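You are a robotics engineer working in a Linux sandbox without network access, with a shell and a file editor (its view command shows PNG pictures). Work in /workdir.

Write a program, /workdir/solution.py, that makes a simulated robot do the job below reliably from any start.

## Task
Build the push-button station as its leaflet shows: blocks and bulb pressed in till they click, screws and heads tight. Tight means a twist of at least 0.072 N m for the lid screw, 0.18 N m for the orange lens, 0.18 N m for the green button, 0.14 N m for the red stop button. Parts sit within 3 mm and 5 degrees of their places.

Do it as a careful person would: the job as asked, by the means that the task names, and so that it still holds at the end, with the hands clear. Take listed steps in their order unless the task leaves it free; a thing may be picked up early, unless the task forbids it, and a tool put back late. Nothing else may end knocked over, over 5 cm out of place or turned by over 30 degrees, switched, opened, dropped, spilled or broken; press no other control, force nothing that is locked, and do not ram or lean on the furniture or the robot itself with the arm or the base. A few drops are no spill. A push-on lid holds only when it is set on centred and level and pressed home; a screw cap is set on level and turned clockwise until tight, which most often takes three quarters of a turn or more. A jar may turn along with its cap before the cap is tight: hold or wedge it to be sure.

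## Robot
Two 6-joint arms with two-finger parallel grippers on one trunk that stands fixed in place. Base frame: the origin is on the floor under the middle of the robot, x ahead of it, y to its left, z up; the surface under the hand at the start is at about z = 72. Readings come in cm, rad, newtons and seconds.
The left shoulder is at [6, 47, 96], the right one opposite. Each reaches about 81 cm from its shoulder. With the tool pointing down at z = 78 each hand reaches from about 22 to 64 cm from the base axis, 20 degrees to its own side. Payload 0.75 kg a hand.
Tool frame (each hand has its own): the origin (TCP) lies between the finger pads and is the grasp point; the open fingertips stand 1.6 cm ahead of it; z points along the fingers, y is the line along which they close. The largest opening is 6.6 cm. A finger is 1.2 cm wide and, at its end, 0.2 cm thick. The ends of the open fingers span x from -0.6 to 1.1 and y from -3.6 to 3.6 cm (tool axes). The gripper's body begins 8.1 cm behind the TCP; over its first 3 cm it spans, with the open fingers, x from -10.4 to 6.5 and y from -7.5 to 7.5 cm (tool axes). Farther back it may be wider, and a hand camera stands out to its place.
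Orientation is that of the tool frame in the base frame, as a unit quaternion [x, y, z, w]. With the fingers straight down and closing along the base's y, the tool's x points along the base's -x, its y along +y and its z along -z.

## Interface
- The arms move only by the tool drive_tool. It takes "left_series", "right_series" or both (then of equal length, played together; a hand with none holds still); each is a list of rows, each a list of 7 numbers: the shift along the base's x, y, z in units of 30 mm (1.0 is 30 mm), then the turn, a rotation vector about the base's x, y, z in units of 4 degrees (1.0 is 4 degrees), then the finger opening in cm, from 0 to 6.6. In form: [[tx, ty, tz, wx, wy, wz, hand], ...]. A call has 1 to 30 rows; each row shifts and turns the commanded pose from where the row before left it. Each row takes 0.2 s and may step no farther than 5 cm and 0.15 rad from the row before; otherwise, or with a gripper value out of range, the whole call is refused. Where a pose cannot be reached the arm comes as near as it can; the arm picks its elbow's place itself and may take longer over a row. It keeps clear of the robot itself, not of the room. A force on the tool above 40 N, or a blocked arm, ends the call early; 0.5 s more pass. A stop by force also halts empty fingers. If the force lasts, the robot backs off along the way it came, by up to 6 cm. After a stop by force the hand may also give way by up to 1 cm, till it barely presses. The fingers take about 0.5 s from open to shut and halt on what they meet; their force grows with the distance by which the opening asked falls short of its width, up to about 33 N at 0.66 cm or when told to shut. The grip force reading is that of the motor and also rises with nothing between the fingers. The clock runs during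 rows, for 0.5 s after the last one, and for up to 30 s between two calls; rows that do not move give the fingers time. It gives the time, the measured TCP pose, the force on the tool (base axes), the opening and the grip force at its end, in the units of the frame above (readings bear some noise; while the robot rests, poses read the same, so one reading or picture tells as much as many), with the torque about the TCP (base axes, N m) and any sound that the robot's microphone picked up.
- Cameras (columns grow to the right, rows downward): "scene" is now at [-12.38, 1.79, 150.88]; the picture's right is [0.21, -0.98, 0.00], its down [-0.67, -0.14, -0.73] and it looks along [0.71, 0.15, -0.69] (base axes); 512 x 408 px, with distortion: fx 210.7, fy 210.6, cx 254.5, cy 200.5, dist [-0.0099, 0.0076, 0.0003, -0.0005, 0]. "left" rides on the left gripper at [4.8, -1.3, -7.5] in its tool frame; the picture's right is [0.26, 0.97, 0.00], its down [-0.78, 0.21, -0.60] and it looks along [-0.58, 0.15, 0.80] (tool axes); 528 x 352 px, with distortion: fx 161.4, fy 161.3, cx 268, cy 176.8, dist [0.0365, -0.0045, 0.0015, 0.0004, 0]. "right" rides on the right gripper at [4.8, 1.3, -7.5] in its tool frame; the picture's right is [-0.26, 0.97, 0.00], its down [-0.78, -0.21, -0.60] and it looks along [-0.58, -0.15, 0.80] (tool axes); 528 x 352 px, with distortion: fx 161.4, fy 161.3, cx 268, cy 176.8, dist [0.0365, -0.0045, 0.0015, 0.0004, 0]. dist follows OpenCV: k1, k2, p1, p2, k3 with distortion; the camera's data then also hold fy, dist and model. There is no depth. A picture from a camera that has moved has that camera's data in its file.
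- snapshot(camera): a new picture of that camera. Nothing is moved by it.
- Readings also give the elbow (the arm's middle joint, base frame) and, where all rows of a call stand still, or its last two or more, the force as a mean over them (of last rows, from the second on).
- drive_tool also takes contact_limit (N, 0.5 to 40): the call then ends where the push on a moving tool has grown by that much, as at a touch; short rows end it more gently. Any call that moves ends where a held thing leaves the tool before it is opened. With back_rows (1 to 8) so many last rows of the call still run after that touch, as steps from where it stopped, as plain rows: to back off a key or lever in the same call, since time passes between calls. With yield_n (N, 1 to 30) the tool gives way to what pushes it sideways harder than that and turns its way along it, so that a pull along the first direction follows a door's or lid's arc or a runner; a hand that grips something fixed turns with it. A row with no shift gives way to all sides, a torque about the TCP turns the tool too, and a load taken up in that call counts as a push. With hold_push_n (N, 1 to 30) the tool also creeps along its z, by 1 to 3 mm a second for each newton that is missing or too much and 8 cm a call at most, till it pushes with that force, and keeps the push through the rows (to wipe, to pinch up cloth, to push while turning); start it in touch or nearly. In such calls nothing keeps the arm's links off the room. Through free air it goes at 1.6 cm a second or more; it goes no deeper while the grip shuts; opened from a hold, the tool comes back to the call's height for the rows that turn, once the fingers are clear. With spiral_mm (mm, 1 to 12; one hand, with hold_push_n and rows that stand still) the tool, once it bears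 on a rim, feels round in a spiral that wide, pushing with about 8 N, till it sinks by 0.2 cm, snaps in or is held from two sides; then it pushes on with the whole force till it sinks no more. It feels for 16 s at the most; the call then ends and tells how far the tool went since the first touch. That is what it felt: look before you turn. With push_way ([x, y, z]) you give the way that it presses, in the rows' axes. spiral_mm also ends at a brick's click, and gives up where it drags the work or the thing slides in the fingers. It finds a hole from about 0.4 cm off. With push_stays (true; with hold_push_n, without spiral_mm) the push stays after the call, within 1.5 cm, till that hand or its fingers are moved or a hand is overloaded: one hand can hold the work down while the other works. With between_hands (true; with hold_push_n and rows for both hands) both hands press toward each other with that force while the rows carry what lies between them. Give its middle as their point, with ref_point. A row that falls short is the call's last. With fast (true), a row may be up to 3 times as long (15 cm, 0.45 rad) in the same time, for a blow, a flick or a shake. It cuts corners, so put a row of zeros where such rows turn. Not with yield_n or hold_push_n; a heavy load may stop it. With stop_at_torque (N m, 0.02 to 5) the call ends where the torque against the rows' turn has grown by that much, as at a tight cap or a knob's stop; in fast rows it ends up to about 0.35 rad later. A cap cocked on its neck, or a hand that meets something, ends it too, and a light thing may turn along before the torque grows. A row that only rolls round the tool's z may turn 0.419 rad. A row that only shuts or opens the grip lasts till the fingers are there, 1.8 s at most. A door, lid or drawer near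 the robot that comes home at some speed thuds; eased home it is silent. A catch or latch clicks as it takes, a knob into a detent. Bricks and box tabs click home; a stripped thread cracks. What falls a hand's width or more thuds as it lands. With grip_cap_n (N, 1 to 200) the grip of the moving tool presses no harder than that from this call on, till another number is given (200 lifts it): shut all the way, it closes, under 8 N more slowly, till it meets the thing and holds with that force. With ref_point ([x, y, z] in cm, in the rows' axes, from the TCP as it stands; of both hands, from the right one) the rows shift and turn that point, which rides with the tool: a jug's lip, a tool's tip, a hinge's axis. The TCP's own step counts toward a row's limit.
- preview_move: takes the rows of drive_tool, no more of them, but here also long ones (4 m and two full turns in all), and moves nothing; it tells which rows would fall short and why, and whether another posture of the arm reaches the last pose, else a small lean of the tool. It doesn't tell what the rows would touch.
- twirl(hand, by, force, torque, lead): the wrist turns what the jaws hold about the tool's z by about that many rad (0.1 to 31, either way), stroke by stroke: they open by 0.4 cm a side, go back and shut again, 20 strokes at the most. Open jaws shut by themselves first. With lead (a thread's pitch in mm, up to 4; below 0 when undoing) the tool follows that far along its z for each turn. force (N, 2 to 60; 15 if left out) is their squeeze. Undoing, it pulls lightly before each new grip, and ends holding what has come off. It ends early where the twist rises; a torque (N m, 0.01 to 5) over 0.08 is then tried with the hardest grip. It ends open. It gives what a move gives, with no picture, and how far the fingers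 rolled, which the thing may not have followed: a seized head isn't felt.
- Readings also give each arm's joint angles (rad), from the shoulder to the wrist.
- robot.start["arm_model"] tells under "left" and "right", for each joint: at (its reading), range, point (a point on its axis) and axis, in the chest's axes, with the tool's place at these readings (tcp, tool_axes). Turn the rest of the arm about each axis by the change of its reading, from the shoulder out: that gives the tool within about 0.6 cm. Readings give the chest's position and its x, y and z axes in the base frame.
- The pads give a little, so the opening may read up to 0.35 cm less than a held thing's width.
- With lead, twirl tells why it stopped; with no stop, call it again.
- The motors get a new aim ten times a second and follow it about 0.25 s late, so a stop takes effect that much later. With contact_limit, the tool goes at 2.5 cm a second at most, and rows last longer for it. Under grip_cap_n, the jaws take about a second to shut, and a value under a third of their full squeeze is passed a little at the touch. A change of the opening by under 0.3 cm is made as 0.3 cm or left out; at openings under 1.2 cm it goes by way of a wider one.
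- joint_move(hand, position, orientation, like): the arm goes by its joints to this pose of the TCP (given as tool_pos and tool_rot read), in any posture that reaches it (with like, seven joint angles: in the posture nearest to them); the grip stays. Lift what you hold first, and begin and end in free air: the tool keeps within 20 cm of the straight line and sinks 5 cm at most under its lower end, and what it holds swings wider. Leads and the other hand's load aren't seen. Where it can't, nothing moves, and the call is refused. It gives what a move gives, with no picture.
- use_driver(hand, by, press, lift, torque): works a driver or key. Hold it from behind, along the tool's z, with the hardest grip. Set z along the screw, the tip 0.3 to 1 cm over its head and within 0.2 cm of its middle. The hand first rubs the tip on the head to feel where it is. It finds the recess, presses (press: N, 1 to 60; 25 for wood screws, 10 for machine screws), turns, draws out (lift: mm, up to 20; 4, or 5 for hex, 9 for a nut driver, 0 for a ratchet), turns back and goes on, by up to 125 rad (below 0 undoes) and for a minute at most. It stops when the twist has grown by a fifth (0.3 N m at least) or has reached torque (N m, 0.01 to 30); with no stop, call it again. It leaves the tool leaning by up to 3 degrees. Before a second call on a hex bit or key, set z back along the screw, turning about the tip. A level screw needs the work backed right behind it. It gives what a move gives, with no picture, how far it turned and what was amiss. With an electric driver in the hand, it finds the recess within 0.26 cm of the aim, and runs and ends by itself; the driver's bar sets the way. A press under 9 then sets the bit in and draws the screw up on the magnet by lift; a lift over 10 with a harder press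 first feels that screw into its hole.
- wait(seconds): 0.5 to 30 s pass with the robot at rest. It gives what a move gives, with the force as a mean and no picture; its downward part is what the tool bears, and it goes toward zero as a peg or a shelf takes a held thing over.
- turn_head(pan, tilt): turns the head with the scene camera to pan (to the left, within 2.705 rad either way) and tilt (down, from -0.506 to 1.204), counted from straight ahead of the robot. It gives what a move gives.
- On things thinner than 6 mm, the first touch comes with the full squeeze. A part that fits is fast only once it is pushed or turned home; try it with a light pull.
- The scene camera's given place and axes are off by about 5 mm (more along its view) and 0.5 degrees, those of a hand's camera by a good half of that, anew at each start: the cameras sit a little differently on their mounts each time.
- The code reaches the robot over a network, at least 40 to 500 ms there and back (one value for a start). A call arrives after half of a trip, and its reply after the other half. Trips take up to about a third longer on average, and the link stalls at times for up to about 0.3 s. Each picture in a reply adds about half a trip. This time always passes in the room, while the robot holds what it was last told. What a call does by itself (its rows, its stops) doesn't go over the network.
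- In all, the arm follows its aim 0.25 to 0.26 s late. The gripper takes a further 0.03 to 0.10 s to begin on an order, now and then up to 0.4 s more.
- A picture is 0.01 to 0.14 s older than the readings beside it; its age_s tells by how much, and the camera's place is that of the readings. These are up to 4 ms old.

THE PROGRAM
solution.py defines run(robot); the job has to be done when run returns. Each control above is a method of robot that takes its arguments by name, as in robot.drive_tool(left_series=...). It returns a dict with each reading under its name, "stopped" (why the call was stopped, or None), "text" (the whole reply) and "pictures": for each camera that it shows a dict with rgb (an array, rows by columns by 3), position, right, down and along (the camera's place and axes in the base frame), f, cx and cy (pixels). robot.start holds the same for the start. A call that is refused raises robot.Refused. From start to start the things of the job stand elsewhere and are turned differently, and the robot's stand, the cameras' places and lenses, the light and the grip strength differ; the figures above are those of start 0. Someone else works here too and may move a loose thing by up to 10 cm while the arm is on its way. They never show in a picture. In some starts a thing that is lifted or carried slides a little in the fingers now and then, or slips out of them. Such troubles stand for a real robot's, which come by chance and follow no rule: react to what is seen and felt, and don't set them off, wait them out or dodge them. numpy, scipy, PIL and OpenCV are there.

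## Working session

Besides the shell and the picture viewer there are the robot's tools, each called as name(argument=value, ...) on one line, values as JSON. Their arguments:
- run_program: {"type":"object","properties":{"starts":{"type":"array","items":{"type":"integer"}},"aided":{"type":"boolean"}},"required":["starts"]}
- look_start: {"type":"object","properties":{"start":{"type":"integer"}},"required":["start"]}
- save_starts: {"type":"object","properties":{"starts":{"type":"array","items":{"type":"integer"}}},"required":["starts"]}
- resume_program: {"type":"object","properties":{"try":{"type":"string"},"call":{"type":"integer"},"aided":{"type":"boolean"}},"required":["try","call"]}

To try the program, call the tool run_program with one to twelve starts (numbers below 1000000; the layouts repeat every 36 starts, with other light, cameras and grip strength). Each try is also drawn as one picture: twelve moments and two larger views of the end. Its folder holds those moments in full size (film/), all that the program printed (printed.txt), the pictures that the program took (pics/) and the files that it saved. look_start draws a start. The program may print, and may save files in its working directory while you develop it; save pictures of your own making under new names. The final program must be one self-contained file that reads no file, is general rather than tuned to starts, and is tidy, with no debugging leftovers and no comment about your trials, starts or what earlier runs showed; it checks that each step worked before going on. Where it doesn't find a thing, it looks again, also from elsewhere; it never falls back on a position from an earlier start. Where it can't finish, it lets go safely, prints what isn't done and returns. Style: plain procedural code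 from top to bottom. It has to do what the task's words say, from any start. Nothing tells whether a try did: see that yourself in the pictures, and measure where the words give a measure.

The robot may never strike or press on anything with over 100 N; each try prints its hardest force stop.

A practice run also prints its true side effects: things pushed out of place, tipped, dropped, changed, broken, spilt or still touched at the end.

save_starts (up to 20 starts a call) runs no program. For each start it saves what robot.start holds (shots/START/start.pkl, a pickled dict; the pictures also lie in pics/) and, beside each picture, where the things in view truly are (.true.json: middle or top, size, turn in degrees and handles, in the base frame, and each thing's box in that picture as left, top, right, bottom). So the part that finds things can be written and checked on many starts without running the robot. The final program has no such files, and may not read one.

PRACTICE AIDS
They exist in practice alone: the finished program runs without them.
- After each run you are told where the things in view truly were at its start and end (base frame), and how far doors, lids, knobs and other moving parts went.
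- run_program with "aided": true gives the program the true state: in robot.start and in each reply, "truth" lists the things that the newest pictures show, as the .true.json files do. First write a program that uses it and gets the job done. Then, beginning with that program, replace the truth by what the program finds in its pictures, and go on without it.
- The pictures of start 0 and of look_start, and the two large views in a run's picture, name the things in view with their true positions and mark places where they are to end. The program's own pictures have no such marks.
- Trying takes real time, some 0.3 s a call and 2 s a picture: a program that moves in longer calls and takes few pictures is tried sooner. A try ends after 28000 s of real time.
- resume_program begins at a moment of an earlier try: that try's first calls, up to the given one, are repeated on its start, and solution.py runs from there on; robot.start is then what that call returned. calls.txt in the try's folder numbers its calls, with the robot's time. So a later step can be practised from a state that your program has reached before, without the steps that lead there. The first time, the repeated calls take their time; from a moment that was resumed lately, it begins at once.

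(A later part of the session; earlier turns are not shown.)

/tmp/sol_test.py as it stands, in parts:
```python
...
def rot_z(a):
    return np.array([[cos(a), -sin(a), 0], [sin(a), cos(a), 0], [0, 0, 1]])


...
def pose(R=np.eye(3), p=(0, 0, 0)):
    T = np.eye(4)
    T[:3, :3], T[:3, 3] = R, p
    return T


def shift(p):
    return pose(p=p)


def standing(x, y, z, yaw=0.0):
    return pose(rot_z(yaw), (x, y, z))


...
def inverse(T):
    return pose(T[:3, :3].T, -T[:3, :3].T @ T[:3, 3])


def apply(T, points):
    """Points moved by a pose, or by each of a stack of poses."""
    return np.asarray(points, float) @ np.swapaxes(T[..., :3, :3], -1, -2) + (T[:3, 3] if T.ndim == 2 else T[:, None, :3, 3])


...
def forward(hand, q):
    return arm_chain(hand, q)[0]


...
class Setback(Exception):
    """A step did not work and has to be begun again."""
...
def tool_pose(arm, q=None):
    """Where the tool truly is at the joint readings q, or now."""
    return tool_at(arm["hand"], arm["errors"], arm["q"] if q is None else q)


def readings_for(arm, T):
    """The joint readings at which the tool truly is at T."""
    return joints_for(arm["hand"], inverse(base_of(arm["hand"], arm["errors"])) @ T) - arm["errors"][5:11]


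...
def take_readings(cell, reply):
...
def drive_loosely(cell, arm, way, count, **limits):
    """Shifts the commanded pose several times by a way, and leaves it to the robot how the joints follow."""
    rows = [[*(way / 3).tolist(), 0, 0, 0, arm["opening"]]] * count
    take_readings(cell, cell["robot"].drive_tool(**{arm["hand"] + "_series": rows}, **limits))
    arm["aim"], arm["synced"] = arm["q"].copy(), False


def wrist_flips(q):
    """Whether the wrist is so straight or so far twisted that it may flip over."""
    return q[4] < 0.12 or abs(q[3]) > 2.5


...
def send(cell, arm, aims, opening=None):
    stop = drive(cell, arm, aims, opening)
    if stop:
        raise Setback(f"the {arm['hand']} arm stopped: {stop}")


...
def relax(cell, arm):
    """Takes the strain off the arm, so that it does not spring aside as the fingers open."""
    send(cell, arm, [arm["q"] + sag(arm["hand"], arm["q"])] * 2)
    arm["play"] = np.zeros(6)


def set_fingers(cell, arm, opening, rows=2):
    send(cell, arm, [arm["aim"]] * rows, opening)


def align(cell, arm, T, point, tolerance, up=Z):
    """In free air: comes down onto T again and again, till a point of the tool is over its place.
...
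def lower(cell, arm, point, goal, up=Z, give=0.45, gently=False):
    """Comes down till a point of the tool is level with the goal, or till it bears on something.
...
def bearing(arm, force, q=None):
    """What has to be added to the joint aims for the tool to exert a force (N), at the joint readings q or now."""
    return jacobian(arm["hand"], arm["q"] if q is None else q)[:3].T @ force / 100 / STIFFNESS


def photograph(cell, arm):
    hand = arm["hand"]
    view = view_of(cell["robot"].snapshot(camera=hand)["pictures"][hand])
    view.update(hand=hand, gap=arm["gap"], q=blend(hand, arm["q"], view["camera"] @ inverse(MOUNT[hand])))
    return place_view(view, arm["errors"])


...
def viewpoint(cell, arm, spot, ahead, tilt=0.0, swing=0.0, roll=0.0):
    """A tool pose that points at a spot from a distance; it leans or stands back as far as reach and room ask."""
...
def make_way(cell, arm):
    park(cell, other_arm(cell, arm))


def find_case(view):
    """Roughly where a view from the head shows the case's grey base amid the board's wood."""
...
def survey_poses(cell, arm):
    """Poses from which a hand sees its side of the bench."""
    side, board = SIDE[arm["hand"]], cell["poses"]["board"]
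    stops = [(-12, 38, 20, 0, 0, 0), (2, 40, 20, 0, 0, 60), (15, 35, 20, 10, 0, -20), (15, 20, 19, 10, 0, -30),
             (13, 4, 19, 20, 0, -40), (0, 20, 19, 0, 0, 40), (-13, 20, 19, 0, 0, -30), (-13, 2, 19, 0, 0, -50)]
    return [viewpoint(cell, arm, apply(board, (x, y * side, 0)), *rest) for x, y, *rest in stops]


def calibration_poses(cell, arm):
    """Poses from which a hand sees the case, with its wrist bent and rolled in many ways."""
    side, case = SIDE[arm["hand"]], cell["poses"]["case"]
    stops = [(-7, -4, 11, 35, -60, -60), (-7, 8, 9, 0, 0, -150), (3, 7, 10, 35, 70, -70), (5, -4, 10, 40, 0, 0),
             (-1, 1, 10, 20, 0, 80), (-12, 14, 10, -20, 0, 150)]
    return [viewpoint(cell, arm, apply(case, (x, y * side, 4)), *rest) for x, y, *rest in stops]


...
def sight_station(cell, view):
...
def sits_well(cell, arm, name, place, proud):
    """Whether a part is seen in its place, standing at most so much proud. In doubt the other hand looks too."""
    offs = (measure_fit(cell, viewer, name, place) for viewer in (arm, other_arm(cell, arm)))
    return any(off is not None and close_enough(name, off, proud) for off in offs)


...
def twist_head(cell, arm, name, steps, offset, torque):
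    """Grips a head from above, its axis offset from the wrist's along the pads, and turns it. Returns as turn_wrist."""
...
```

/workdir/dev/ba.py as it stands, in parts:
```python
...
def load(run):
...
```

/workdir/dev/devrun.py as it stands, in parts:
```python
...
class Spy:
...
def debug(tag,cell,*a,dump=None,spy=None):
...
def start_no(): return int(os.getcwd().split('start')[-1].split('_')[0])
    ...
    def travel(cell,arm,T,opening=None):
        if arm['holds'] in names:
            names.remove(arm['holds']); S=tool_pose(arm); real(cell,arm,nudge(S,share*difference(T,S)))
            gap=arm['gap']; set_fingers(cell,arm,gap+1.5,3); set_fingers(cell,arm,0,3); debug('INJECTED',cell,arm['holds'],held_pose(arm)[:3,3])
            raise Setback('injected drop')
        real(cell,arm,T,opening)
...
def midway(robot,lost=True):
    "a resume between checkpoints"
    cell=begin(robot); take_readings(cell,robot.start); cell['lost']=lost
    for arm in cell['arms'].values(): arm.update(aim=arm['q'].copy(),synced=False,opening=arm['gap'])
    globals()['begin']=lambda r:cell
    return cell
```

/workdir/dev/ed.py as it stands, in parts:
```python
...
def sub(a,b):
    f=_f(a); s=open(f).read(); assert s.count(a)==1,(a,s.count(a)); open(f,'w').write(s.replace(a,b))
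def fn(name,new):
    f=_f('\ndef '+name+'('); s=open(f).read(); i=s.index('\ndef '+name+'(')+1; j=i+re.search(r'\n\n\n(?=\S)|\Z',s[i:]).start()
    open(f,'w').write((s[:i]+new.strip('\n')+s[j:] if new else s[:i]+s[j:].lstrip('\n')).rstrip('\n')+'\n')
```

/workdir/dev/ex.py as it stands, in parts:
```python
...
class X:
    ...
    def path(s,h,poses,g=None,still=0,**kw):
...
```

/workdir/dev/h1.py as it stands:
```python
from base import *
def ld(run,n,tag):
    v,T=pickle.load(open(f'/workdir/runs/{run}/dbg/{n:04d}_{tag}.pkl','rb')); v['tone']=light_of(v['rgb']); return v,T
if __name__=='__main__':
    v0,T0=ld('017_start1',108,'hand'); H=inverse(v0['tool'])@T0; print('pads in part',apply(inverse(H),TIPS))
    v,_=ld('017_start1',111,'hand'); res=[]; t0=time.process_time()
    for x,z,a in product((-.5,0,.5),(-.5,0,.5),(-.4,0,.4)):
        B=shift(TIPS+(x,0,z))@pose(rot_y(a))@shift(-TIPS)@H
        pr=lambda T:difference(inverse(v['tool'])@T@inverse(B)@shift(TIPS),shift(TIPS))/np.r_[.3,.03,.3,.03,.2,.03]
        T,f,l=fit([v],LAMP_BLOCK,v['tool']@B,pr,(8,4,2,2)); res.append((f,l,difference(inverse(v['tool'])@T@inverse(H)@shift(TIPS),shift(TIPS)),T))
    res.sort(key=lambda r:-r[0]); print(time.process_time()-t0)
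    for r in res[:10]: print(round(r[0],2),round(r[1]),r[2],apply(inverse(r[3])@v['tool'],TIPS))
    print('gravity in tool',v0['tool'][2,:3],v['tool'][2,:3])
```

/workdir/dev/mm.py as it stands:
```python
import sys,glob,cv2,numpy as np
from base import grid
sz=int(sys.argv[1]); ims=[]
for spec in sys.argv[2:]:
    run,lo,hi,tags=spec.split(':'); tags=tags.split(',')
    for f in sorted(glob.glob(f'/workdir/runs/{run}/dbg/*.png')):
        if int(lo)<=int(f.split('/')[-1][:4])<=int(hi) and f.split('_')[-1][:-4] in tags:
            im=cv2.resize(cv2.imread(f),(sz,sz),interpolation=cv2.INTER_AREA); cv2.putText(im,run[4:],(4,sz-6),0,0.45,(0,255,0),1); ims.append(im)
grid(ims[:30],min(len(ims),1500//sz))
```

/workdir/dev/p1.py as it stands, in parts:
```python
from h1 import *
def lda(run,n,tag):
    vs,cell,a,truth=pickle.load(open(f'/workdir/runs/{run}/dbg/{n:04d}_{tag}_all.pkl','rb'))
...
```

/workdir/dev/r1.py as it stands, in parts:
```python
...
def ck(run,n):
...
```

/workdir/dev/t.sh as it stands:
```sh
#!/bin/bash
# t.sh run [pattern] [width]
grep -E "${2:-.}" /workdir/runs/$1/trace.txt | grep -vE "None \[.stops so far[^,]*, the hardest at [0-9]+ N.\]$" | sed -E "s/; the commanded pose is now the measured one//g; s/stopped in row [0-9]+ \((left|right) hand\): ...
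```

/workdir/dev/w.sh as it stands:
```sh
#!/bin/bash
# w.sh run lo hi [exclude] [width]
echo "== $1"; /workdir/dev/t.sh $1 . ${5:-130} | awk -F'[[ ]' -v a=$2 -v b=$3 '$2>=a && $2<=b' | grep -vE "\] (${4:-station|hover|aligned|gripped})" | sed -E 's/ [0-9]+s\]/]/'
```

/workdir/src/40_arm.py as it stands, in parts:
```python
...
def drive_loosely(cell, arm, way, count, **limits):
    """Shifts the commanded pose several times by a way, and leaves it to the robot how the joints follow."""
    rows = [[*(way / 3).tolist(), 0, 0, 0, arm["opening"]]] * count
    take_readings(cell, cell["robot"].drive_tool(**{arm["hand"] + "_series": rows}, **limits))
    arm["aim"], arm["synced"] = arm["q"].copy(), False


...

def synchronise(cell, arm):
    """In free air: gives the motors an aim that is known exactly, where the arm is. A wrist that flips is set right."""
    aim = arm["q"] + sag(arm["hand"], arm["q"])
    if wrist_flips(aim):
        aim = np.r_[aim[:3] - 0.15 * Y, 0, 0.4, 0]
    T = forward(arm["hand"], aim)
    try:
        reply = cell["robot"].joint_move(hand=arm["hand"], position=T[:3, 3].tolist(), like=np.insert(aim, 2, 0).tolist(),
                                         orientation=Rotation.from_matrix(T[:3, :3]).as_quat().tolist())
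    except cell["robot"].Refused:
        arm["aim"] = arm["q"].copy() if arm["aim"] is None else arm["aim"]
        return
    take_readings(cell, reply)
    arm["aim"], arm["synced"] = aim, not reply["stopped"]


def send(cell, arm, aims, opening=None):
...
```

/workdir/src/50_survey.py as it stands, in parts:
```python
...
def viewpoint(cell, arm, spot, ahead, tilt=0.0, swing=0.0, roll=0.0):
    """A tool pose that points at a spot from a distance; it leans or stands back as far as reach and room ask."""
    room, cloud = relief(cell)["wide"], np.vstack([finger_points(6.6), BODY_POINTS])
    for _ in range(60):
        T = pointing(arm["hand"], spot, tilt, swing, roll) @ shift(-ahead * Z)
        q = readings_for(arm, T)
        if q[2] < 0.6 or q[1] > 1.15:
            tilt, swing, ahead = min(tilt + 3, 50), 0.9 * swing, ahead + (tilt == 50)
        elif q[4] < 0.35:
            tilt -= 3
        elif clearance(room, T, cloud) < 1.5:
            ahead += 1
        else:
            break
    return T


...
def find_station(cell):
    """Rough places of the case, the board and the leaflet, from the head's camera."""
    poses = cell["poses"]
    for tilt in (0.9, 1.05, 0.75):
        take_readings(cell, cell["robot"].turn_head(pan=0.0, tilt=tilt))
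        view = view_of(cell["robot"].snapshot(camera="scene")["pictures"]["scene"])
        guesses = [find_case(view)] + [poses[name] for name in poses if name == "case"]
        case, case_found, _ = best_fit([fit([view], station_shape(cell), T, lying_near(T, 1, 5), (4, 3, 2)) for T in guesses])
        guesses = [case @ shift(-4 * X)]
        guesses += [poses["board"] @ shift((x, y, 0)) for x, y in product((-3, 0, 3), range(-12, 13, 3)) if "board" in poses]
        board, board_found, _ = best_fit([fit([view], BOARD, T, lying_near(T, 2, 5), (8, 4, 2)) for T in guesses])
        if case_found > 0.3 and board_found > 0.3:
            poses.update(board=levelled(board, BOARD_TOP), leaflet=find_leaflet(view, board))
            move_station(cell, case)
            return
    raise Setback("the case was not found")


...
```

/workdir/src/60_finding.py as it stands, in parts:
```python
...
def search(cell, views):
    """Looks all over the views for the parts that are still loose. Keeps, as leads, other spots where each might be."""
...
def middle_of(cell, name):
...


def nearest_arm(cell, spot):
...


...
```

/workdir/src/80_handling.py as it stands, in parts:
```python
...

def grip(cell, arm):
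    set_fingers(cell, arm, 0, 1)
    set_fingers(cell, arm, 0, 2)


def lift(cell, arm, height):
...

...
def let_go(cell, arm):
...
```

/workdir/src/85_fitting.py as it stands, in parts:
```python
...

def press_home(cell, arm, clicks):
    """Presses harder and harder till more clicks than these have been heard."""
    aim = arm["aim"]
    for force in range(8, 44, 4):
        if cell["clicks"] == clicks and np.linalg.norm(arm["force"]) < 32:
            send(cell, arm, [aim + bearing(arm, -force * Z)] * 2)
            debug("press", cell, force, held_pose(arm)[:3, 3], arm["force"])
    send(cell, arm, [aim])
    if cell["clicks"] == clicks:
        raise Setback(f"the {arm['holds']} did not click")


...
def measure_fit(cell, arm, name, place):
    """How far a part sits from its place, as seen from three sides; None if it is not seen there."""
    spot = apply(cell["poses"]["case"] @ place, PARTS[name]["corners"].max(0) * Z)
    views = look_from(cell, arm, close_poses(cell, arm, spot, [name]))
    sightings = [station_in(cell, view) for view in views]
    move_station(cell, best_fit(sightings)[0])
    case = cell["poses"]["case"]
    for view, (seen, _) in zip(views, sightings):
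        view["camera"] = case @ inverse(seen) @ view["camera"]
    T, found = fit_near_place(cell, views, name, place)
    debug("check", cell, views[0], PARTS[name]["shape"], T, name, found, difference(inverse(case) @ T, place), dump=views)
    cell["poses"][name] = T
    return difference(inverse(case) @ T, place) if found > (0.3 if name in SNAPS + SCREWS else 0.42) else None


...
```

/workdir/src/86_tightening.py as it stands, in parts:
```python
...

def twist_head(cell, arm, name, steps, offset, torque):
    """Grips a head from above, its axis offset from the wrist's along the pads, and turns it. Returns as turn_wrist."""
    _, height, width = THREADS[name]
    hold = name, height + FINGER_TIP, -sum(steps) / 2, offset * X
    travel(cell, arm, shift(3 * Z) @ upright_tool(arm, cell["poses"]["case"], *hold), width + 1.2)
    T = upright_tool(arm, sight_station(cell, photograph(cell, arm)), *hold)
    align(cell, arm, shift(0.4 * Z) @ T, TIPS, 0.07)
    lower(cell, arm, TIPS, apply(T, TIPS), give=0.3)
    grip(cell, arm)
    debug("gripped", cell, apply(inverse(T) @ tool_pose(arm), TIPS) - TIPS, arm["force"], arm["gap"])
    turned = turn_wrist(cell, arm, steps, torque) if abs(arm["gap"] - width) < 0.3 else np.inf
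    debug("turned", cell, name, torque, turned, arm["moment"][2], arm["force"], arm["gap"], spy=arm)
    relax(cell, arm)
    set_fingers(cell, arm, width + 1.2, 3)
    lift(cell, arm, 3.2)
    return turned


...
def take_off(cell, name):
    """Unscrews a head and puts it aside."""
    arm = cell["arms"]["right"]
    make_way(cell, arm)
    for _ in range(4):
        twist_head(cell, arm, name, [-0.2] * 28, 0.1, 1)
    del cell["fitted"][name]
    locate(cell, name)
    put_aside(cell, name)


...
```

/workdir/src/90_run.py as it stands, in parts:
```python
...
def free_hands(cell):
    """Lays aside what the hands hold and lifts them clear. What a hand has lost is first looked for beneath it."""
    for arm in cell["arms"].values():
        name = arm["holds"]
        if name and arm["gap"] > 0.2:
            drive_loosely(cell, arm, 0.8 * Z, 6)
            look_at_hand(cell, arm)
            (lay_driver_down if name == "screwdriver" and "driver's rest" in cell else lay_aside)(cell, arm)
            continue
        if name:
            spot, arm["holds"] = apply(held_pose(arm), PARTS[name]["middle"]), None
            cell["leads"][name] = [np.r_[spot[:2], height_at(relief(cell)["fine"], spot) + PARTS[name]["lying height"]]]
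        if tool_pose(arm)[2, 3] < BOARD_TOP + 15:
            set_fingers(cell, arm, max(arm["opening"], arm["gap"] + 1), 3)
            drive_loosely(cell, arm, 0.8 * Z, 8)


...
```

```bash
cd /workdir/dev; cat > r2.py <<'E'
from r1 import *
for s in range(72,84):
    for k,f in enumerate(sorted(glob.glob(f'/workdir/runs/050_start{s}/ck/*.pkl'),key=lambda f:int(os.path.basename(f)[:-4]))[:13]):
        c=pickle.load(open(f,'rb'))
        for h,a in c['arms'].items():
            if a['aim'] is not None and a['synced']:
                lag=a['aim']-a['q']-sag(h,a['q'])
                if (np.abs(lag)-FRICTION).max()>0.016: print(s,k,os.path.basename(f),h,np.round(1000*lag),np.round(a['q'],2))
E
python r2.py; grep -n "joint_move" ../runs/050_start79/calls.txt | head -20 | cut -c1-40 | paste -sd' '; grep -A3 -B3 -m3 joint_move ../runs/050_start79/calls.txt | tail -7
```

```text
72 7 669.pkl right [ -4. -32.  20.  -4.  12.  18.] [ 0.82  0.58  1.55  0.18  0.88 -0.85]
76 5 392.pkl right [ -9. -34.  42.  11.  -9.  -7.] [ 0.67  1.    0.69  0.42  1.21 -1.42]
76 10 677.pkl right [-11. -27.  30.  14. -10.  -6.] [ 0.81  0.68  1.26  0.32  1.12 -1.42]
76 11 753.pkl right [-16. -24.  27.  15.  -3. -25.] [ 0.56  0.33  1.88  0.37  0.87 -1.53]
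76 12 829.pkl right [-12. -30.  37.  13. -10. -21.] [ 0.81  0.66  1.3   0.32  1.1  -1.42]
77 5 417.pkl right [ -2. -34.  34.   3. -10.   2.] [ 0.65  0.97  0.72  0.25  1.33 -1.36]
77 10 734.pkl right [ -0. -30.  27.   3. -10.   1.] [ 0.81  0.67  1.29  0.23  1.12 -1.43]
77 11 811.pkl right [ -0. -28.  24.   3.  -3. -10.] [ 0.55  0.33  1.88  0.28  0.89 -1.54]
78 10 869.pkl right [ -4. -23.  25.  12.  -7. -10.] [ 0.8   0.68  1.27  0.32  1.11 -1.5 ]
78 12 1026.pkl right [ -7. -24.  29.  11.  -9. -11.] [ 0.81  0.67  1.27  0.32  1.11 -1.5 ]
79 3 243.pkl left [ -2. -26.  30.   4. -13. -12.] [ 0.72  0.99  0.74  0.37  1.34 -1.43]
79 11 694.pkl right [-14.  -5.  10.  10.  -1. -29.] [ 0.67  0.26  1.96  0.37  0.87 -1.58]
79 12 770.pkl right [-14. -12.  13.   5.  -2. -24.] [ 0.91  0.62  1.35  0.33  1.1  -1.44]
83 10 925.pkl right [ -8. -18.  25.   7. -13. -10.] [ 0.81  0.67  1.28  0.23  1.16 -1.45]
1:1 0.8 s joint_move 3:3 5.2 s joint_move 306:306 553.0 s joint_move 847:847 1550.6 s joint_move 868:868 1593.0 s joint_move 1206:1206 2229.3 s joint_move 1219:1219 2246.9 s joint_move 1318:1318 2440.7 s joint_move 1332:1332 2458.6 s joint_move 1430:1430 2660.8 s joint_move 1445:1445 2681.2 s joint_move 1525:1525 2807.4 s joint_move
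303 548.9 s drive_tool
304 550.4 s drive_tool
305 552.1 s drive_tool
306 553.0 s joint_move
307 556.7 s drive_tool
308 556.9 s snapshot
309 560.2 s drive_tool
```

```bash
cd /workdir/dev; rm -rf /tmp/src_050; cp -r ../src /tmp/src_050; cat ed.py; grep -n "synced" ../src/*.py devrun.py | cut -c1-140; python p1.py 050_start74 1292; python - <<'E'
from p1 import *
vs,cell,a,truth=lda('050_start74',1292,'inspect'); print(truth['black legend plate']); print(cell['poses']['board'][:3,3]); print([v['tool'][:3,3] for v in vs])
E
```

```text
import re,glob
def _f(a):
    fs=[f for f in sorted(glob.glob('/workdir/src/*.py')) if a in open(f).read()]; assert len(fs)==1,(a,fs); return fs[0]
def sub(a,b):
    f=_f(a); s=open(f).read(); assert s.count(a)==1,(a,s.count(a)); open(f,'w').write(s.replace(a,b))
def fn(name,new):
    f=_f('\ndef '+name+'('); s=open(f).read(); i=s.index('\ndef '+name+'(')+1; j=i+re.search(r'\n\n\n(?=\S)|\Z',s[i:]).start()
    open(f,'w').write((s[:i]+new.strip('\n')+s[j:] if new else s[:i]+s[j:].lstrip('\n')).rstrip('\n')+'\n')
../src/40_arm.py:15:    return {"hand": hand, "errors": np.zeros(17), "play": np.zeros(6), "opening": 6.6, "aim": None, "synced": False,
../src/40_arm.py:85:            arm["aim"], arm["synced"] = arm["q"].copy(), False
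../src/40_arm.py:94:    arm["aim"], arm["synced"] = arm["q"].copy(), False
../src/40_arm.py:121:    arm["aim"], arm["synced"] = aim, not reply["stopped"]
../src/45_room.py:68:    if not arm["synced"]:
devrun.py:76:    for arm in cell['arms'].values(): arm.update(aim=arm['q'].copy(),synced=False,opening=arm['gap'])
black plate 0.13515409060727923 [[-0.96   0.008 -0.28  21.965]
 [-0.038 -0.994  0.099 -7.054]
 [-0.277  0.106  0.955 72.279]
 [ 0.     0.     0.     1.   ]]
left 468 3 1.524176281029764
right 468 3 1.4513645005870954
{'name': 'black legend plate', 'centre': [22.4, -8.4, 72.4], 'size': [3.1, 4.5, 0.9], 'yaw': -19.0, 'tilt': 180, 'foot_top_z': [72.0, 72.9]}
[41.204  4.625 72.9  ]
[array([ 22.047, -12.295,  87.365]), array([22.363, -8.455, 86.706]), array([24.691, -6.002, 85.265])]
```

View /workdir/v/a.png

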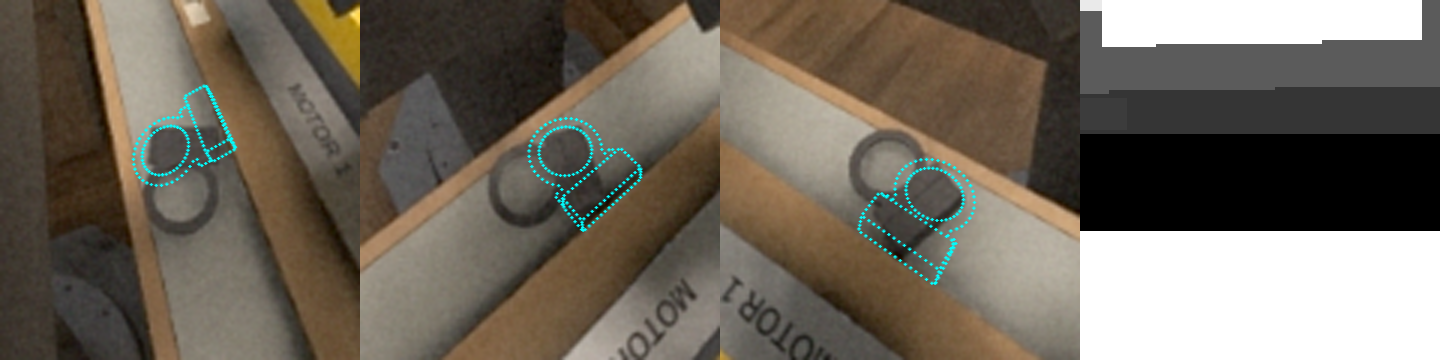

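```bash
cd /workdir/dev; python - <<'E'
import glob,re,numpy as np,collections
d=collections.defaultdict(list)
for f in glob.glob('/workdir/runs/04[189]_*/trace.txt')+glob.glob('/workdir/runs/050_*/trace.txt'):
    turned=False
    for l in open(f):
        if 'CHECKPOINT' in l: turned=False
        if '] turned' in l: turned=True
        m=re.search(r'\] check (\D+) ([\d.]+) ',l)
        if m: d[m[1]+(' headed' if turned and 'plate' in m[1] else '')].append(float(m[2]))
for k,v in sorted(d.items()): print(k,len(v),np.round(sorted(v)[:9],2),np.median(v))
E
cd ..; dev/w.sh 050_start77 1505 1625 "station|hover|aligned|hand|stopped" 170; for s in 72 73 75 78 79 80 83; do echo $s; dev/t.sh 050_start$s "turned (green|orange|red stop)" 150 | grep -v " inf " | sed -E 's/^\[[0-9]+ [0-9]+s\] turned (.)[a-z ]+/\1 /; s/\[[^(][^]]*\] [0-9.]+//' | paste -sd';'; done
```

```text
black plate 94 [0.39 0.4  0.47 0.52 0.53 0.54 0.54 0.54 0.54] 0.6065
black plate headed 29 [0.49 0.49 0.5  0.54 0.54 0.54 0.54 0.54 0.55] 0.574
bulb 34 [0.69 0.7  0.7  0.71 0.71 0.72 0.72 0.73 0.73] 0.7775000000000001
green button 83 [0.29 0.4  0.52 0.55 0.57 0.57 0.57 0.58 0.58] 0.657
green switch block 35 [0.64 0.64 0.65 0.65 0.65 0.66 0.66 0.66 0.66] 0.694
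left screw 109 [0.18 0.38 0.42 0.43 0.43 0.44 0.44 0.46 0.46] 0.54
lid 50 [0.6  0.6  0.61 0.62 0.62 0.65 0.65 0.66 0.66] 0.732
orange lens 71 [0.62 0.65 0.65 0.65 0.65 0.66 0.66 0.66 0.67] 0.73
red plate 86 [0.47 0.55 0.64 0.68 0.69 0.69 0.69 0.69 0.7 ] 0.7505
red plate headed 24 [0.48 0.52 0.56 0.56 0.57 0.58 0.58 0.59 0.59] 0.6005
red stop button 70 [0.55 0.59 0.62 0.63 0.64 0.64 0.65 0.65 0.66] 0.7235
red switch block 35 [0.63 0.66 0.67 0.67 0.67 0.67 0.67 0.68 0.69] 0.704
right screw 112 [0.43 0.43 0.44 0.44 0.46 0.46 0.46 0.46 0.46] 0.555
white lamp block 36 [0.73 0.74 0.74 0.75 0.75 0.75 0.76 0.76 0.76] 0.795
white plate 93 [0.6  0.63 0.65 0.65 0.67 0.69 0.69 0.69 0.7 ] 0.811
white plate headed 24 [0.69 0.71 0.72 0.72 0.72 0.72 0.72 0.73 0.73] 0.7364999999999999
== 050_start77
[1508] check red plate .703 [.001 .023 -.024 .02 .019 -.014]
[1514] inspect red stop button .672 [32.928 -39.844 74.318]
[1514] PLAN red stop button right True 3.76 [-.167 -.049 -.985] [-.116 -.129 -.985]
[1522] grip 3.65 3.76 [.017 -.135 -.173 -.003 .004 .002]
[1533] lower .443 [-.061 -.023 .357 .001 .002 -.003] [1.2 -1.1 1.6]
[1538] settled red stop button [-.037 -.026 .315 -.007 .008 -.001] [-.1 -1. 14.9]
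[1547] check red stop button .653 [-.072 -.062 .332 -.023 .025 -.008]
[1557] gripped [-.086 .039 .149] [.63 .13 1.43] 3.65
[1559] turned red stop button .112 inf .06 [-1.7 -1.4 7.] 3.65 [(81.1, -6.0)]
[1571] gripped [-.138 .015 .073] [-.08 -.3 1.8] 3.64
[1572] the torque grew by the amount asked [' the torque grew by the amount asked']
[1573] turned red stop button .112 4.804 -.6 [-.4 .9 -.6] 3.65 [(81.1, 83.0)]
[1585] gripped [.055 .016 .016] [.32 -1.38 5.88] 3.65
[1586] the torque grew by the amount asked [' the torque grew by the amount asked']
[1587] turned red stop button .175 .034 -.53 [-.4 .4 -.3] 3.65 [(81.1, 83.0)]
[1597] check red stop button .677 [-.079 -.093 .087 -.035 .04 .005]
[1603] check red plate .477 [-.047 -.031 .045 .031 .028 -.148]
[1612] gripped [-.013 -.013 .042] [-.67 .19 7.41] 3.65
[1613] the held thing left the tool [' the held thing left the tool']
[1614] turned red stop button 1 inf .01 [.7 .5 .7] .0 [(81.2, 83.0)]
[1620] SETBACK the case is not where it was
72
g .144 1.71 -.16  [(80.4, 265.0)];g .225 .145 -.23  [(80.4, 256.0)];o .144 1.67 -.2  [(80.8, 251.0)];o .225 .208 -.27  [(80.8, 248.0)];r .112 1.132 -.18  [(81.0, -61.0)];r .175 .195 -.26  [(81.0, -72.0)]
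73
g .144 1.623 -.22  [(80.4, 213.0)];g .225 .079 -.18  [(80.4, 214.0)];o .144 1.406 -.1  [(80.8, -5.0)];o .225 .183 -.35  [(80.8, -15.0)];r .112 1.381 -.17  [(81.0, 114.0)];r .175 .167 -.3  [(81.0, 106.0)]
75
g .144 1.396 -.14  [(80.4, 23.0)];g .225 .136 -.28  [(80.4, 16.0)];o .144 1.427 -.19  [(80.8, -73.0)];o .225 .134 -.32  [(80.8, -78.0)];r .112 1.176 -.25  [(81.0, 216.0)];r .175 .25 -.23  [(81.0, 202.0)]
78
g .144 1.726 -.39  [(80.4, 125.0)];g .225 .112 -.29  [(80.4, 128.0)];o .144 1.351 -.18  [(80.8, 31.0)];o .225 .091 -.23  [(80.8, 24.0)];r .112 1.34 -.16  [(81.0, -79.0)];r .175 .33 -.27  [(81.0, 264.0)]
79
g .144 1.45 -.12  [(80.4, 259.0)];g .225 .309 -.37  [(80.4, 251.0)];o .144 1.309 -.23  [(80.8, -66.0)];o .225 .135 -.26  [(80.8, -69.0)];r .112 1.441 -.21  [(81.0, 108.0)];r .175 .263 -.03  [(81.0, 95.0)]
80
g .144 4.745 -.13  [(80.6, 233.0)];g .144 4.688 -.44  [(80.4, 139.0)];g .225 .056 -.43  [(80.4, 139.0)];o .144 1.428 -.17  [(80.8, 258.0)];o .225 .229 -.26  [(80.8, 254.0)];r .112 1.124 -.23  [(81.0, 192.0)];r .175 .185 -.3  [(81.0, 184.0)]
83
g .144 1.426 -.15  [(80.4, 46.0)];g .225 .155 -.3  [(80.4, 41.0)];o .144 1.381 -.15  [(80.8, 169.0)];o .225 .133 -.3  [(80.8, 165.0)];r .112 1.188 -.26  [(81.0, 22.0)];r .175 .147 -.3  [(81.0, 14.0)]
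```

```bash
cd /workdir/dev; python - <<'E'
import glob,re,numpy as np,collections
rows=[]
for f in sorted(glob.glob('/workdir/runs/04[0-9]_*/trace.txt')+glob.glob('/workdir/runs/050_*/trace.txt')):
    tot=0;row=None
    for l in open(f):
        if 'CHECKPOINT' in l: tot=0
        m=re.search(r'stopped in row (\d+)',l)
        if m: row=int(m[1])
        m=re.search(r'\] turned (green|orange|red stop)\D+ ([\d.]+) (\S+) (\S+) \[([^]]*)\]',l)
        if m:
            t=float(m[3]); first=float(m[2])<0.16
            tot+=min(t,5.6 if first else 1.6)
            if first and t<99: rows.append((t,row,float(m[4]),round(tot,1),m[1][0],f.split('/')[-2][:3]+f.split('start')[1][:2]))
print(len(rows))
for lo,hi in ((0,1),(1,1.3),(1.3,1.5),(1.5,2)):
    v=np.array([r[2] for r in rows if lo<=r[0]<hi]); print(lo,hi,len(v),np.sort(v)[:6],np.median(v) if len(v) else '')
print([r for r in sorted(rows) if r[0]>2 or r[2]<-0.33])
print(np.round(np.percentile([0.2*r[1]-r[0] for r in rows],[0,10,50,90,100]),2))
E
python mm.py 300 050_start77:1547:1547:station,check 050_start77:1560:1603:station,check
```

```text
141
0 1 2 [-0.37 -0.1 ] -0.235
1 1.3 31 [-0.26 -0.26 -0.25 -0.25 -0.25 -0.25] -0.21
1.3 1.5 71 [-0.43 -0.42 -0.4  -0.39 -0.37 -0.37] -0.2
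1.5 2 15 [-0.39 -0.38 -0.3  -0.29 -0.26 -0.25] -0.2
[(0.052, 2, -0.37, 6.3, 'g', '04028'), (1.344, 8, -0.4, 12.5, 'o', '0405/'), (1.433, 9, -0.39, 12.6, 'o', '0412/'), (1.434, 9, -0.37, 12.6, 'g', '04920'), (1.438, 9, -0.43, 12.6, 'o', '04127'), (1.45, 9, -0.42, 12.6, 'o', '0410/'), (1.45, 9, -0.35, 12.6, 'g', '04116'), (1.452, 9, -0.36, 12.7, 'o', '04024'), (1.457, 9, -0.37, 12.7, 'o', '0497/'), (1.462, 9, -0.36, 12.7, 'g', '04919'), (1.468, 9, -0.34, 12.7, 'o', '04913'), (1.576, 10, -0.38, 12.8, 'g', '04852'), (1.726, 11, -0.39, 12.9, 'g', '05078'), (2.215, 13, -0.05, 7.8, 'r', '04116'), (2.533, 15, -0.1, 8.1, 'g', '0499/'), (3.135, 18, -0.07, 3.1, 'g', '04028'), (3.821, 20, -0.17, 3.8, 'g', '04858'), (4.442, 24, -0.05, 12.6, 'g', '0412/'), (4.492, 24, -0.38, 12.7, 'g', '04133'), (4.521, 24, -0.2, 12.6, 'o', '0499/'), (4.537, 25, -0.08, 12.5, 'g', '04910'), (4.599, 25, -0.07, 4.6, 'g', '04812'), (4.677, 24, -0.01, 4.7, 'g', '0482/'), (4.688, 26, -0.44, 12.6, 'g', '05080'), (4.737, 26, -0.12, 4.7, 'g', '04118'), (4.745, 26, -0.13, 4.7, 'g', '05080'), (4.754, 26, -0.05, 4.8, 'g', '04910'), (4.804, 26, -0.6, 10.4, 'r', '05077'), (4.859, 26, -0.1, 4.9, 'o', '0499/'), (4.898, 27, -0.34, 12.8, 'g', '0482/'), (4.94, 27, -0.25, 12.7, 'g', '04812'), (4.966, 27, -0.11, 5.0, 'g', '04133'), (4.974, 27, -0.03, 5.0, 'g', '0412/'), (4.976, 27, -0.16, 12.9, 'g', '04118'), (5.432, 28, -0.29, 12.5, 'g', '04858')]
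[0.11 0.18 0.34 0.43 0.53]
```

View /workdir/v/a.png

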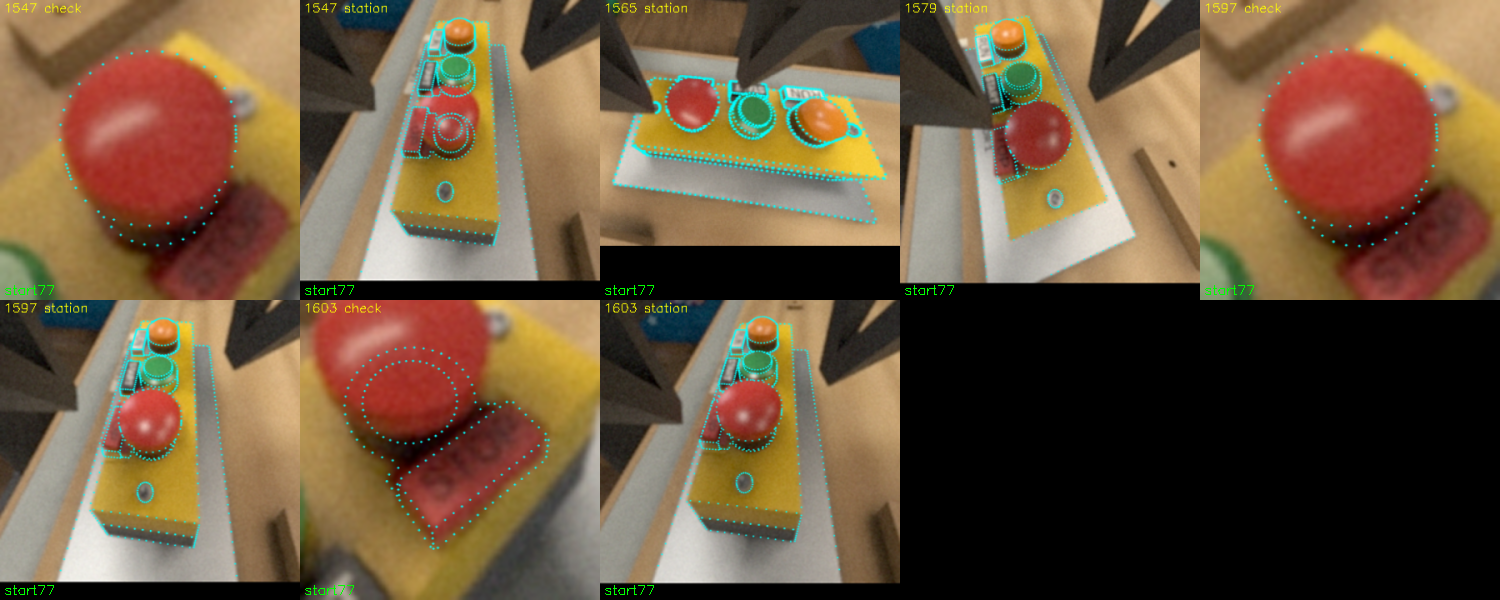

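```bash
cd /workdir/dev; python - <<'E'
from ed import *
sub('''"opening": 6.6, "aim": None, "synced": False,
            "holds": None, "in hand": None,''','''"opening": 6.6, "aim": None,
            "holds": None, "in hand": None,''')
sub('''            arm["aim"], arm["synced"] = arm["q"].copy(), False
            return stop''','''            arm["aim"] = arm["q"]
            return stop''')
sub('''**limits))
    arm["aim"], arm["synced"] = arm["q"].copy(), False''','''**limits))
    arm["aim"] = arm["q"]''')
fn('synchronise','''
def synchronise(cell, arm):
    """In free air: gives the motors an aim that is known exactly, where the arm is. A wrist that flips is set right."""
    aim = arm["q"] + sag(arm["hand"], arm["q"])
    if wrist_flips(aim):
        aim = np.r_[aim[:3] - 0.15 * Y, 0, 0.4, 0]
    T = forward(arm["hand"], aim)
    try:
        reply = cell["robot"].joint_move(hand=arm["hand"], position=T[:3, 3].tolist(), like=np.insert(aim, 2, 0).tolist(),
                                         orientation=Rotation.from_matrix(T[:3, :3]).as_quat().tolist())
    except cell["robot"].Refused:
        arm["aim"] = arm["q"] if arm["aim"] is None else arm["aim"]
        return
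    take_readings(cell, reply)
    arm["aim"] = arm["q"] if reply["stopped"] else aim
''')
sub('''    if not arm["synced"]:
        synchronise(cell, arm)
''','''    synchronise(cell, arm)
''')
sub('''        elif q[4] < 0.35:
            tilt -= 3''','''        elif q[4] < 0.35 or abs(q[3]) > 2.2:
            tilt -= 3''')
sub('''            ahead += 1
        else:
            break
    return T
''','''            ahead += 1
        else:
            break
    return T @ pose(rot_z(SIDE[arm["hand"]] * (q[5] - q[5].clip(-2.9, 2.9))))
''')
sub('''        guesses = [find_case(view)] + [poses[name] for name in poses if name == "case"]
''','''        guesses = [find_case(view)]
        if "case" in poses:
            guesses += [poses["case"] @ standing(x, y, 0, k / 5) for x, y, k in product((-3, 0, 3), (-3, 0, 3), range(-3, 4))]
''')
fn('press_home','''
def press_home(cell, arm, name, clicks):
    """Presses harder and harder till more clicks than these have been heard. Notes a part that has clicked in."""
    aim = arm["aim"]
    for force in range(8, 44, 4):
        if cell["clicks"] == clicks and np.linalg.norm(arm["force"]) < 32:
            send(cell, arm, [aim + bearing(arm, -force * Z)] * 2)
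            debug("press", cell, force, apply(tool_pose(arm), TIPS), arm["force"])
    send(cell, arm, [aim])
    if cell["clicks"] > clicks:
        cell["clicked"].append(name)


def press_with_tips(cell, name):
    """Presses a part that is too stiff for a grip home with the fingertips, astride its top."""
    crown, point = PARTS[name]["place"] + (PARTS[name]["corners"].max(0) - 0.55) * Z, TIPS + 0.45 * Z
    arm = nearest_arm(cell, middle_of(cell, name))
    make_way(cell, arm)
    for _ in range(3):
        spot = apply(cell["poses"]["case"], crown)
        hold = pose(viewpoint(cell, arm, spot, 0, roll=90)[:3, :3]) @ shift(-point)
        travel(cell, arm, shift(spot + 3.5 * Z) @ hold, 3)
        spot = apply(sight_station(cell, photograph(cell, arm)), crown)
        set_fingers(cell, arm, 0.75, 4)
        align(cell, arm, shift(spot + 1.1 * Z) @ hold, point, 0.06)
        lower(cell, arm, point, spot - 0.5 * Z, give=0.3)
        debug("tips", cell, apply(tool_pose(arm), point) - spot, hold[:3, 2], arm["gap"], arm["force"])
        press_home(cell, arm, name, clicks)
        relax(cell, arm)
        lift(cell, arm, 4)
        if name in cell["clicked"]:
            return
    raise Setback(f"the {name} did not click")
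'''.replace('''    arm = nearest_arm(cell, middle_of(cell, name))
''','''    arm, clicks = nearest_arm(cell, middle_of(cell, name)), cell["clicks"]
'''))
sub('''            press_home(cell, arm, clicks)
            cell["clicked"].append(name)
        let_go(cell, arm)
        if not sits_well(cell, arm, name, place, part["proud"]):
            raise Setback(f"the {name} does not sit in its place")
''','''            press_home(cell, arm, name, clicks)
        let_go(cell, arm)
        if not sits_well(cell, arm, name, place, part["proud"]):
            raise Setback(f"the {name} does not sit in its place")
        if name in SNAPS and name not in cell["clicked"]:
            press_with_tips(cell, name)
''')
sub('''    for arm in cell["arms"].values():
        name = arm["holds"]
        if name and arm["gap"] > 0.2:
            drive_loosely(cell, arm, 0.8 * Z, 6)
''','''    for arm in sorted(cell["arms"].values(), key=lambda arm: bool(arm["holds"])):
        name = arm["holds"]
        if name and arm["gap"] > 0.2:
            drive_loosely(cell, arm, 0.8 * Z, 6)
            make_way(cell, arm)
''')
sub('''def twist_head(cell, arm, name, steps, offset, torque):''','''def twist_head(cell, arm, name, steps, offset, torque, push=0):''')
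sub('''    grip(cell, arm)
    debug("gripped"''','''    grip(cell, arm)
    if push:
        send(cell, arm, [arm["aim"] + bearing(arm, -push * Z)] * 2)
    debug("gripped"''')
sub('''    """Unscrews a head and puts it aside."""
    arm = cell["arms"]["right"]
    make_way(cell, arm)
    for _ in range(4):
''','''    """Unscrews a head and puts it aside. The first, short strokes press the case down, so that it does not turn along."""
    arm = cell["arms"]["right"]
    make_way(cell, arm)
    for _ in range(3):
        twist_head(cell, arm, name, [-0.1] * 5, PAD_X, 2, 16)
    for _ in range(3):
''')
sub('''if found > (0.3 if name in SNAPS + SCREWS else 0.42) else None''','''if found > (0.3 if name in SNAPS + SCREWS else 0.45) else None''')
E
sed -i 's/,synced=False//' devrun.py
python - <<'E'
from r1 import *
for run,n in (('050_start76',888),('050_start73',864)):
    cell=ck(run,n); arm=cell['arms']['left']
    for name in SCREWS:
      spot=apply(cell['poses']['case'],PARTS[name]['place']+(SCREW_LENGTH+3.25)*Z)
      for swing, roll in ((-28, 110), (-8, -95)):
        T=viewpoint(cell,arm,spot-10*Z,14,50,swing,roll); print('  ',readings_for(arm,T),T[:3,3],T[:3,2])
    for arm in cell['arms'].values(): print(np.abs([readings_for(arm,T) for T in survey_poses(cell,arm)+calibration_poses(cell,arm)]).max(0))
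E
cd ..; ls runs/050_start82/ck runs/050_start83/ck | paste -sd' '; cat > solution.py <<'E'
import sys; sys.path.insert(0,'/workdir/dev')
from devrun import *
def run(robot):
    cell=midway(robot,False); hand={82:'right',83:'left'}[start_no()]; n={82:324,83:283}[start_no()]; arm=cell['arms'][hand]
    v,T=pickle.load(open(f'/workdir/runs/050_start{start_no()}/dbg/{n:04d}_hand.pkl','rb'))
    arm.update({'holds':'bulb','in hand':inverse(v['tool'])@T,'opening':0}); cell['poses'].pop('bulb',None)
    let_go(cell,arm); print(sits_well(cell,arm,'bulb',shift(PARTS['bulb']['place']),0.66))
    press_with_tips(cell,'bulb'); print(cell['clicked'])
    print(open('trace.txt').read())
E
```

```text
   [ 0.85   0.714  1.458  1.205  0.573 -2.9  ] [36.909 -5.418 85.063] [-0.052 -0.764 -0.643]
   [1.084 0.765 1.265 0.282 0.429 1.366] [ 33.356 -11.065  84.67 ] [ 0.171 -0.592 -0.788]
   [0.703 0.541 1.957 1.668 0.541 2.556] [35.905  6.367 81.849] [ 0.035 -0.765 -0.643]
   [0.974 0.473 1.722 0.226 0.413 1.405] [33.785  1.919 85.095] [ 0.187 -0.448 -0.875]
[1.274 1.027 2.164 0.696 1.818 2.664]
[1.089 0.745 2.165 0.825 1.372 2.649]
   [0.862 0.64  1.602 1.264 0.63  2.9  ] [34.675 -3.219 85.063] [-0.068 -0.763 -0.643]
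   [1.11  0.675 1.436 0.314 0.417 1.362] [31.01  -8.795 84.67 ] [ 0.159 -0.595 -0.788]
   [0.712 0.482 2.085 1.706 0.632 2.507] [33.104  8.605 81.849] [ 0.014 -0.766 -0.643]
   [1.007 0.388 1.87  0.238 0.417 1.42 ] [30.864  4.216 85.095] [ 0.174 -0.452 -0.875]
[1.325 0.972 2.212 0.648 1.814 2.638]
[1.201 0.519 2.323 0.75  1.298 2.627]
runs/050_start82/ck: 0.pkl 133.pkl 206.pkl 247.pkl 576.pkl  runs/050_start83/ck: 0.pkl 1000.pkl 107.pkl 1077.pkl 1209.pkl 1215.pkl 1289.pkl 1364.pkl 1598.pkl 1709.pkl 178.pkl 1820.pkl 1933.pkl 1964.pkl 1998.pkl 249.pkl 575.pkl 616.pkl 759.pkl 790.pkl 821.pkl 872.pkl 925.pkl
```

resume_program(try="050_start82", call=334)

```text
start 82: the program ran to its end; ended at 655 s after 42 calls; force stops 0; side effects: none; picture: runs/053_start82/film.png
truly, at the start (base frame, cm): station lid middle [33.8, -5.0, 74.8], turned -90.0 degrees; white legend plate middle [44.2, 37.5, 72.4], turned -13.0 degrees; black legend plate middle [31.5, 24.1, 73.3], turned -19.0 degrees; red legend plate middle [52.9, 33.7, 72.4], turned -101.0 degrees; white lamp block middle [34.7, 9.3, 73.8], turned -83.0 degrees; green switch block middle [59.5, 13.8, 72.9], turned 87.0 degrees; red switch block middle [54.1, 16.7, 73.8], turned -55.0 degrees; pilot bulb middle [27.5, -6.6, 73.5], turned -33.0 degrees; lid screw middle [42.3, -21.8, 74.9], turned -90.0 degrees; lid screw middle [42.3, -26.2, 74.9], turned -90.0 degrees; orange lens middle [27.0, -13.4, 74.2], turned -86.0 degrees; green button middle [25.4, -38.7, 73.8], turned -125.0 degrees; red stop button middle [33.1, -18.0, 74.3], turned 84.0 degrees; station case middle [45.3, -5.0, 74.8], turned -90.0 degrees; button kit board middle [41.3, -5.0, 73.6], turned -90.0 degrees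; red screwdriver middle [50.3, -29.5, 74.4], turned 90.0 degrees
truly, at the end (base frame, cm): station lid middle [33.8, -5.0, 74.8], turned -90.0 degrees; white legend plate middle [44.2, 37.5, 72.4], turned -13.0 degrees; black legend plate middle [31.5, 24.1, 73.3], turned -19.0 degrees; red legend plate middle [52.9, 33.7, 72.4], turned -101.0 degrees; white lamp block middle [43.5, -1.5, 75.7], turned 96.0 degrees; green switch block middle [43.9, -6.1, 75.9], turned 95.0 degrees; red switch block middle [44.4, -10.7, 75.9], turned 95.0 degrees; pilot bulb middle [43.5, -1.6, 77.7], turned -82.0 degrees; lid screw middle [42.3, -21.8, 74.9], turned -90.0 degrees; lid screw middle [42.3, -26.2, 74.9], turned -90.0 degrees; orange lens middle [27.0, -13.4, 74.2], turned -86.0 degrees; green button middle [25.4, -38.7, 73.8], turned -125.0 degrees; red stop button middle [33.1, -18.0, 74.3], turned 84.0 degrees; station case middle [43.9, -6.1, 74.8], turned -85.0 degrees; button kit board middle [41.3, -5.0, 73.6], turned -90.0 degrees; red screwdriver middle [50.3, -29.5, 74.4], turned 90.0 degrees
True
['white lamp block', 'green switch block', 'red switch block', 'bulb']
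[247 585s] RESUMED (160.20000000000005, '/workdir/runs/050_start82/ck/247.pkl', 247)
[259 602s] station 0.361 [-0.51  -1.072 -0.004  0.001 -0.022  0.108]
[259 602s] station 0.429 [-0.759 -1.043 -0.023 -0.002  0.014  0.096]
[259 602s] station 0.319 [ 0.24  -0.724 -0.08  -0.009  0.01   0.104]
[259 602s] check bulb 0.464 [-0.563 -0.029  0.291  0.041 -0.074  1.797]
[270 623s] station 0.735 [-0.59  -0.122 -0.004  0.002 -0.003 -0.   ]
[270 623s] station 0.728 [-0.636 -0.114 -0.043  0.001  0.009 -0.003]
[270 623s] station 0.757 [-0.644 -0.135 -0.046  0.001  0.002 -0.003]
[270 623s] check bulb 0.685 [-0.002 -0.064  0.359  0.049 -0.007 -0.002]
[275 636s] station 0.745 [ 0.037  0.07  -0.003 -0.    -0.     0.002]
[283 649s] tips [0.081 0.099 0.455] [ 0.033  0.04  -0.999] 0.78 [-1.5 -0.8  5.4]
[284 650s] press 8 [43.649 -1.08  79.337] [ 0.5  1.  14.7]
[285 651s] press 12 [43.462 -1.114 79.104] [-0.4  1.1 16.6]
[286 652s] NOTE drive_tool None ['heard: snap']
[286 652s] press 16 [43.476 -1.109 78.998] [-0.4  1.5 21.6]
```

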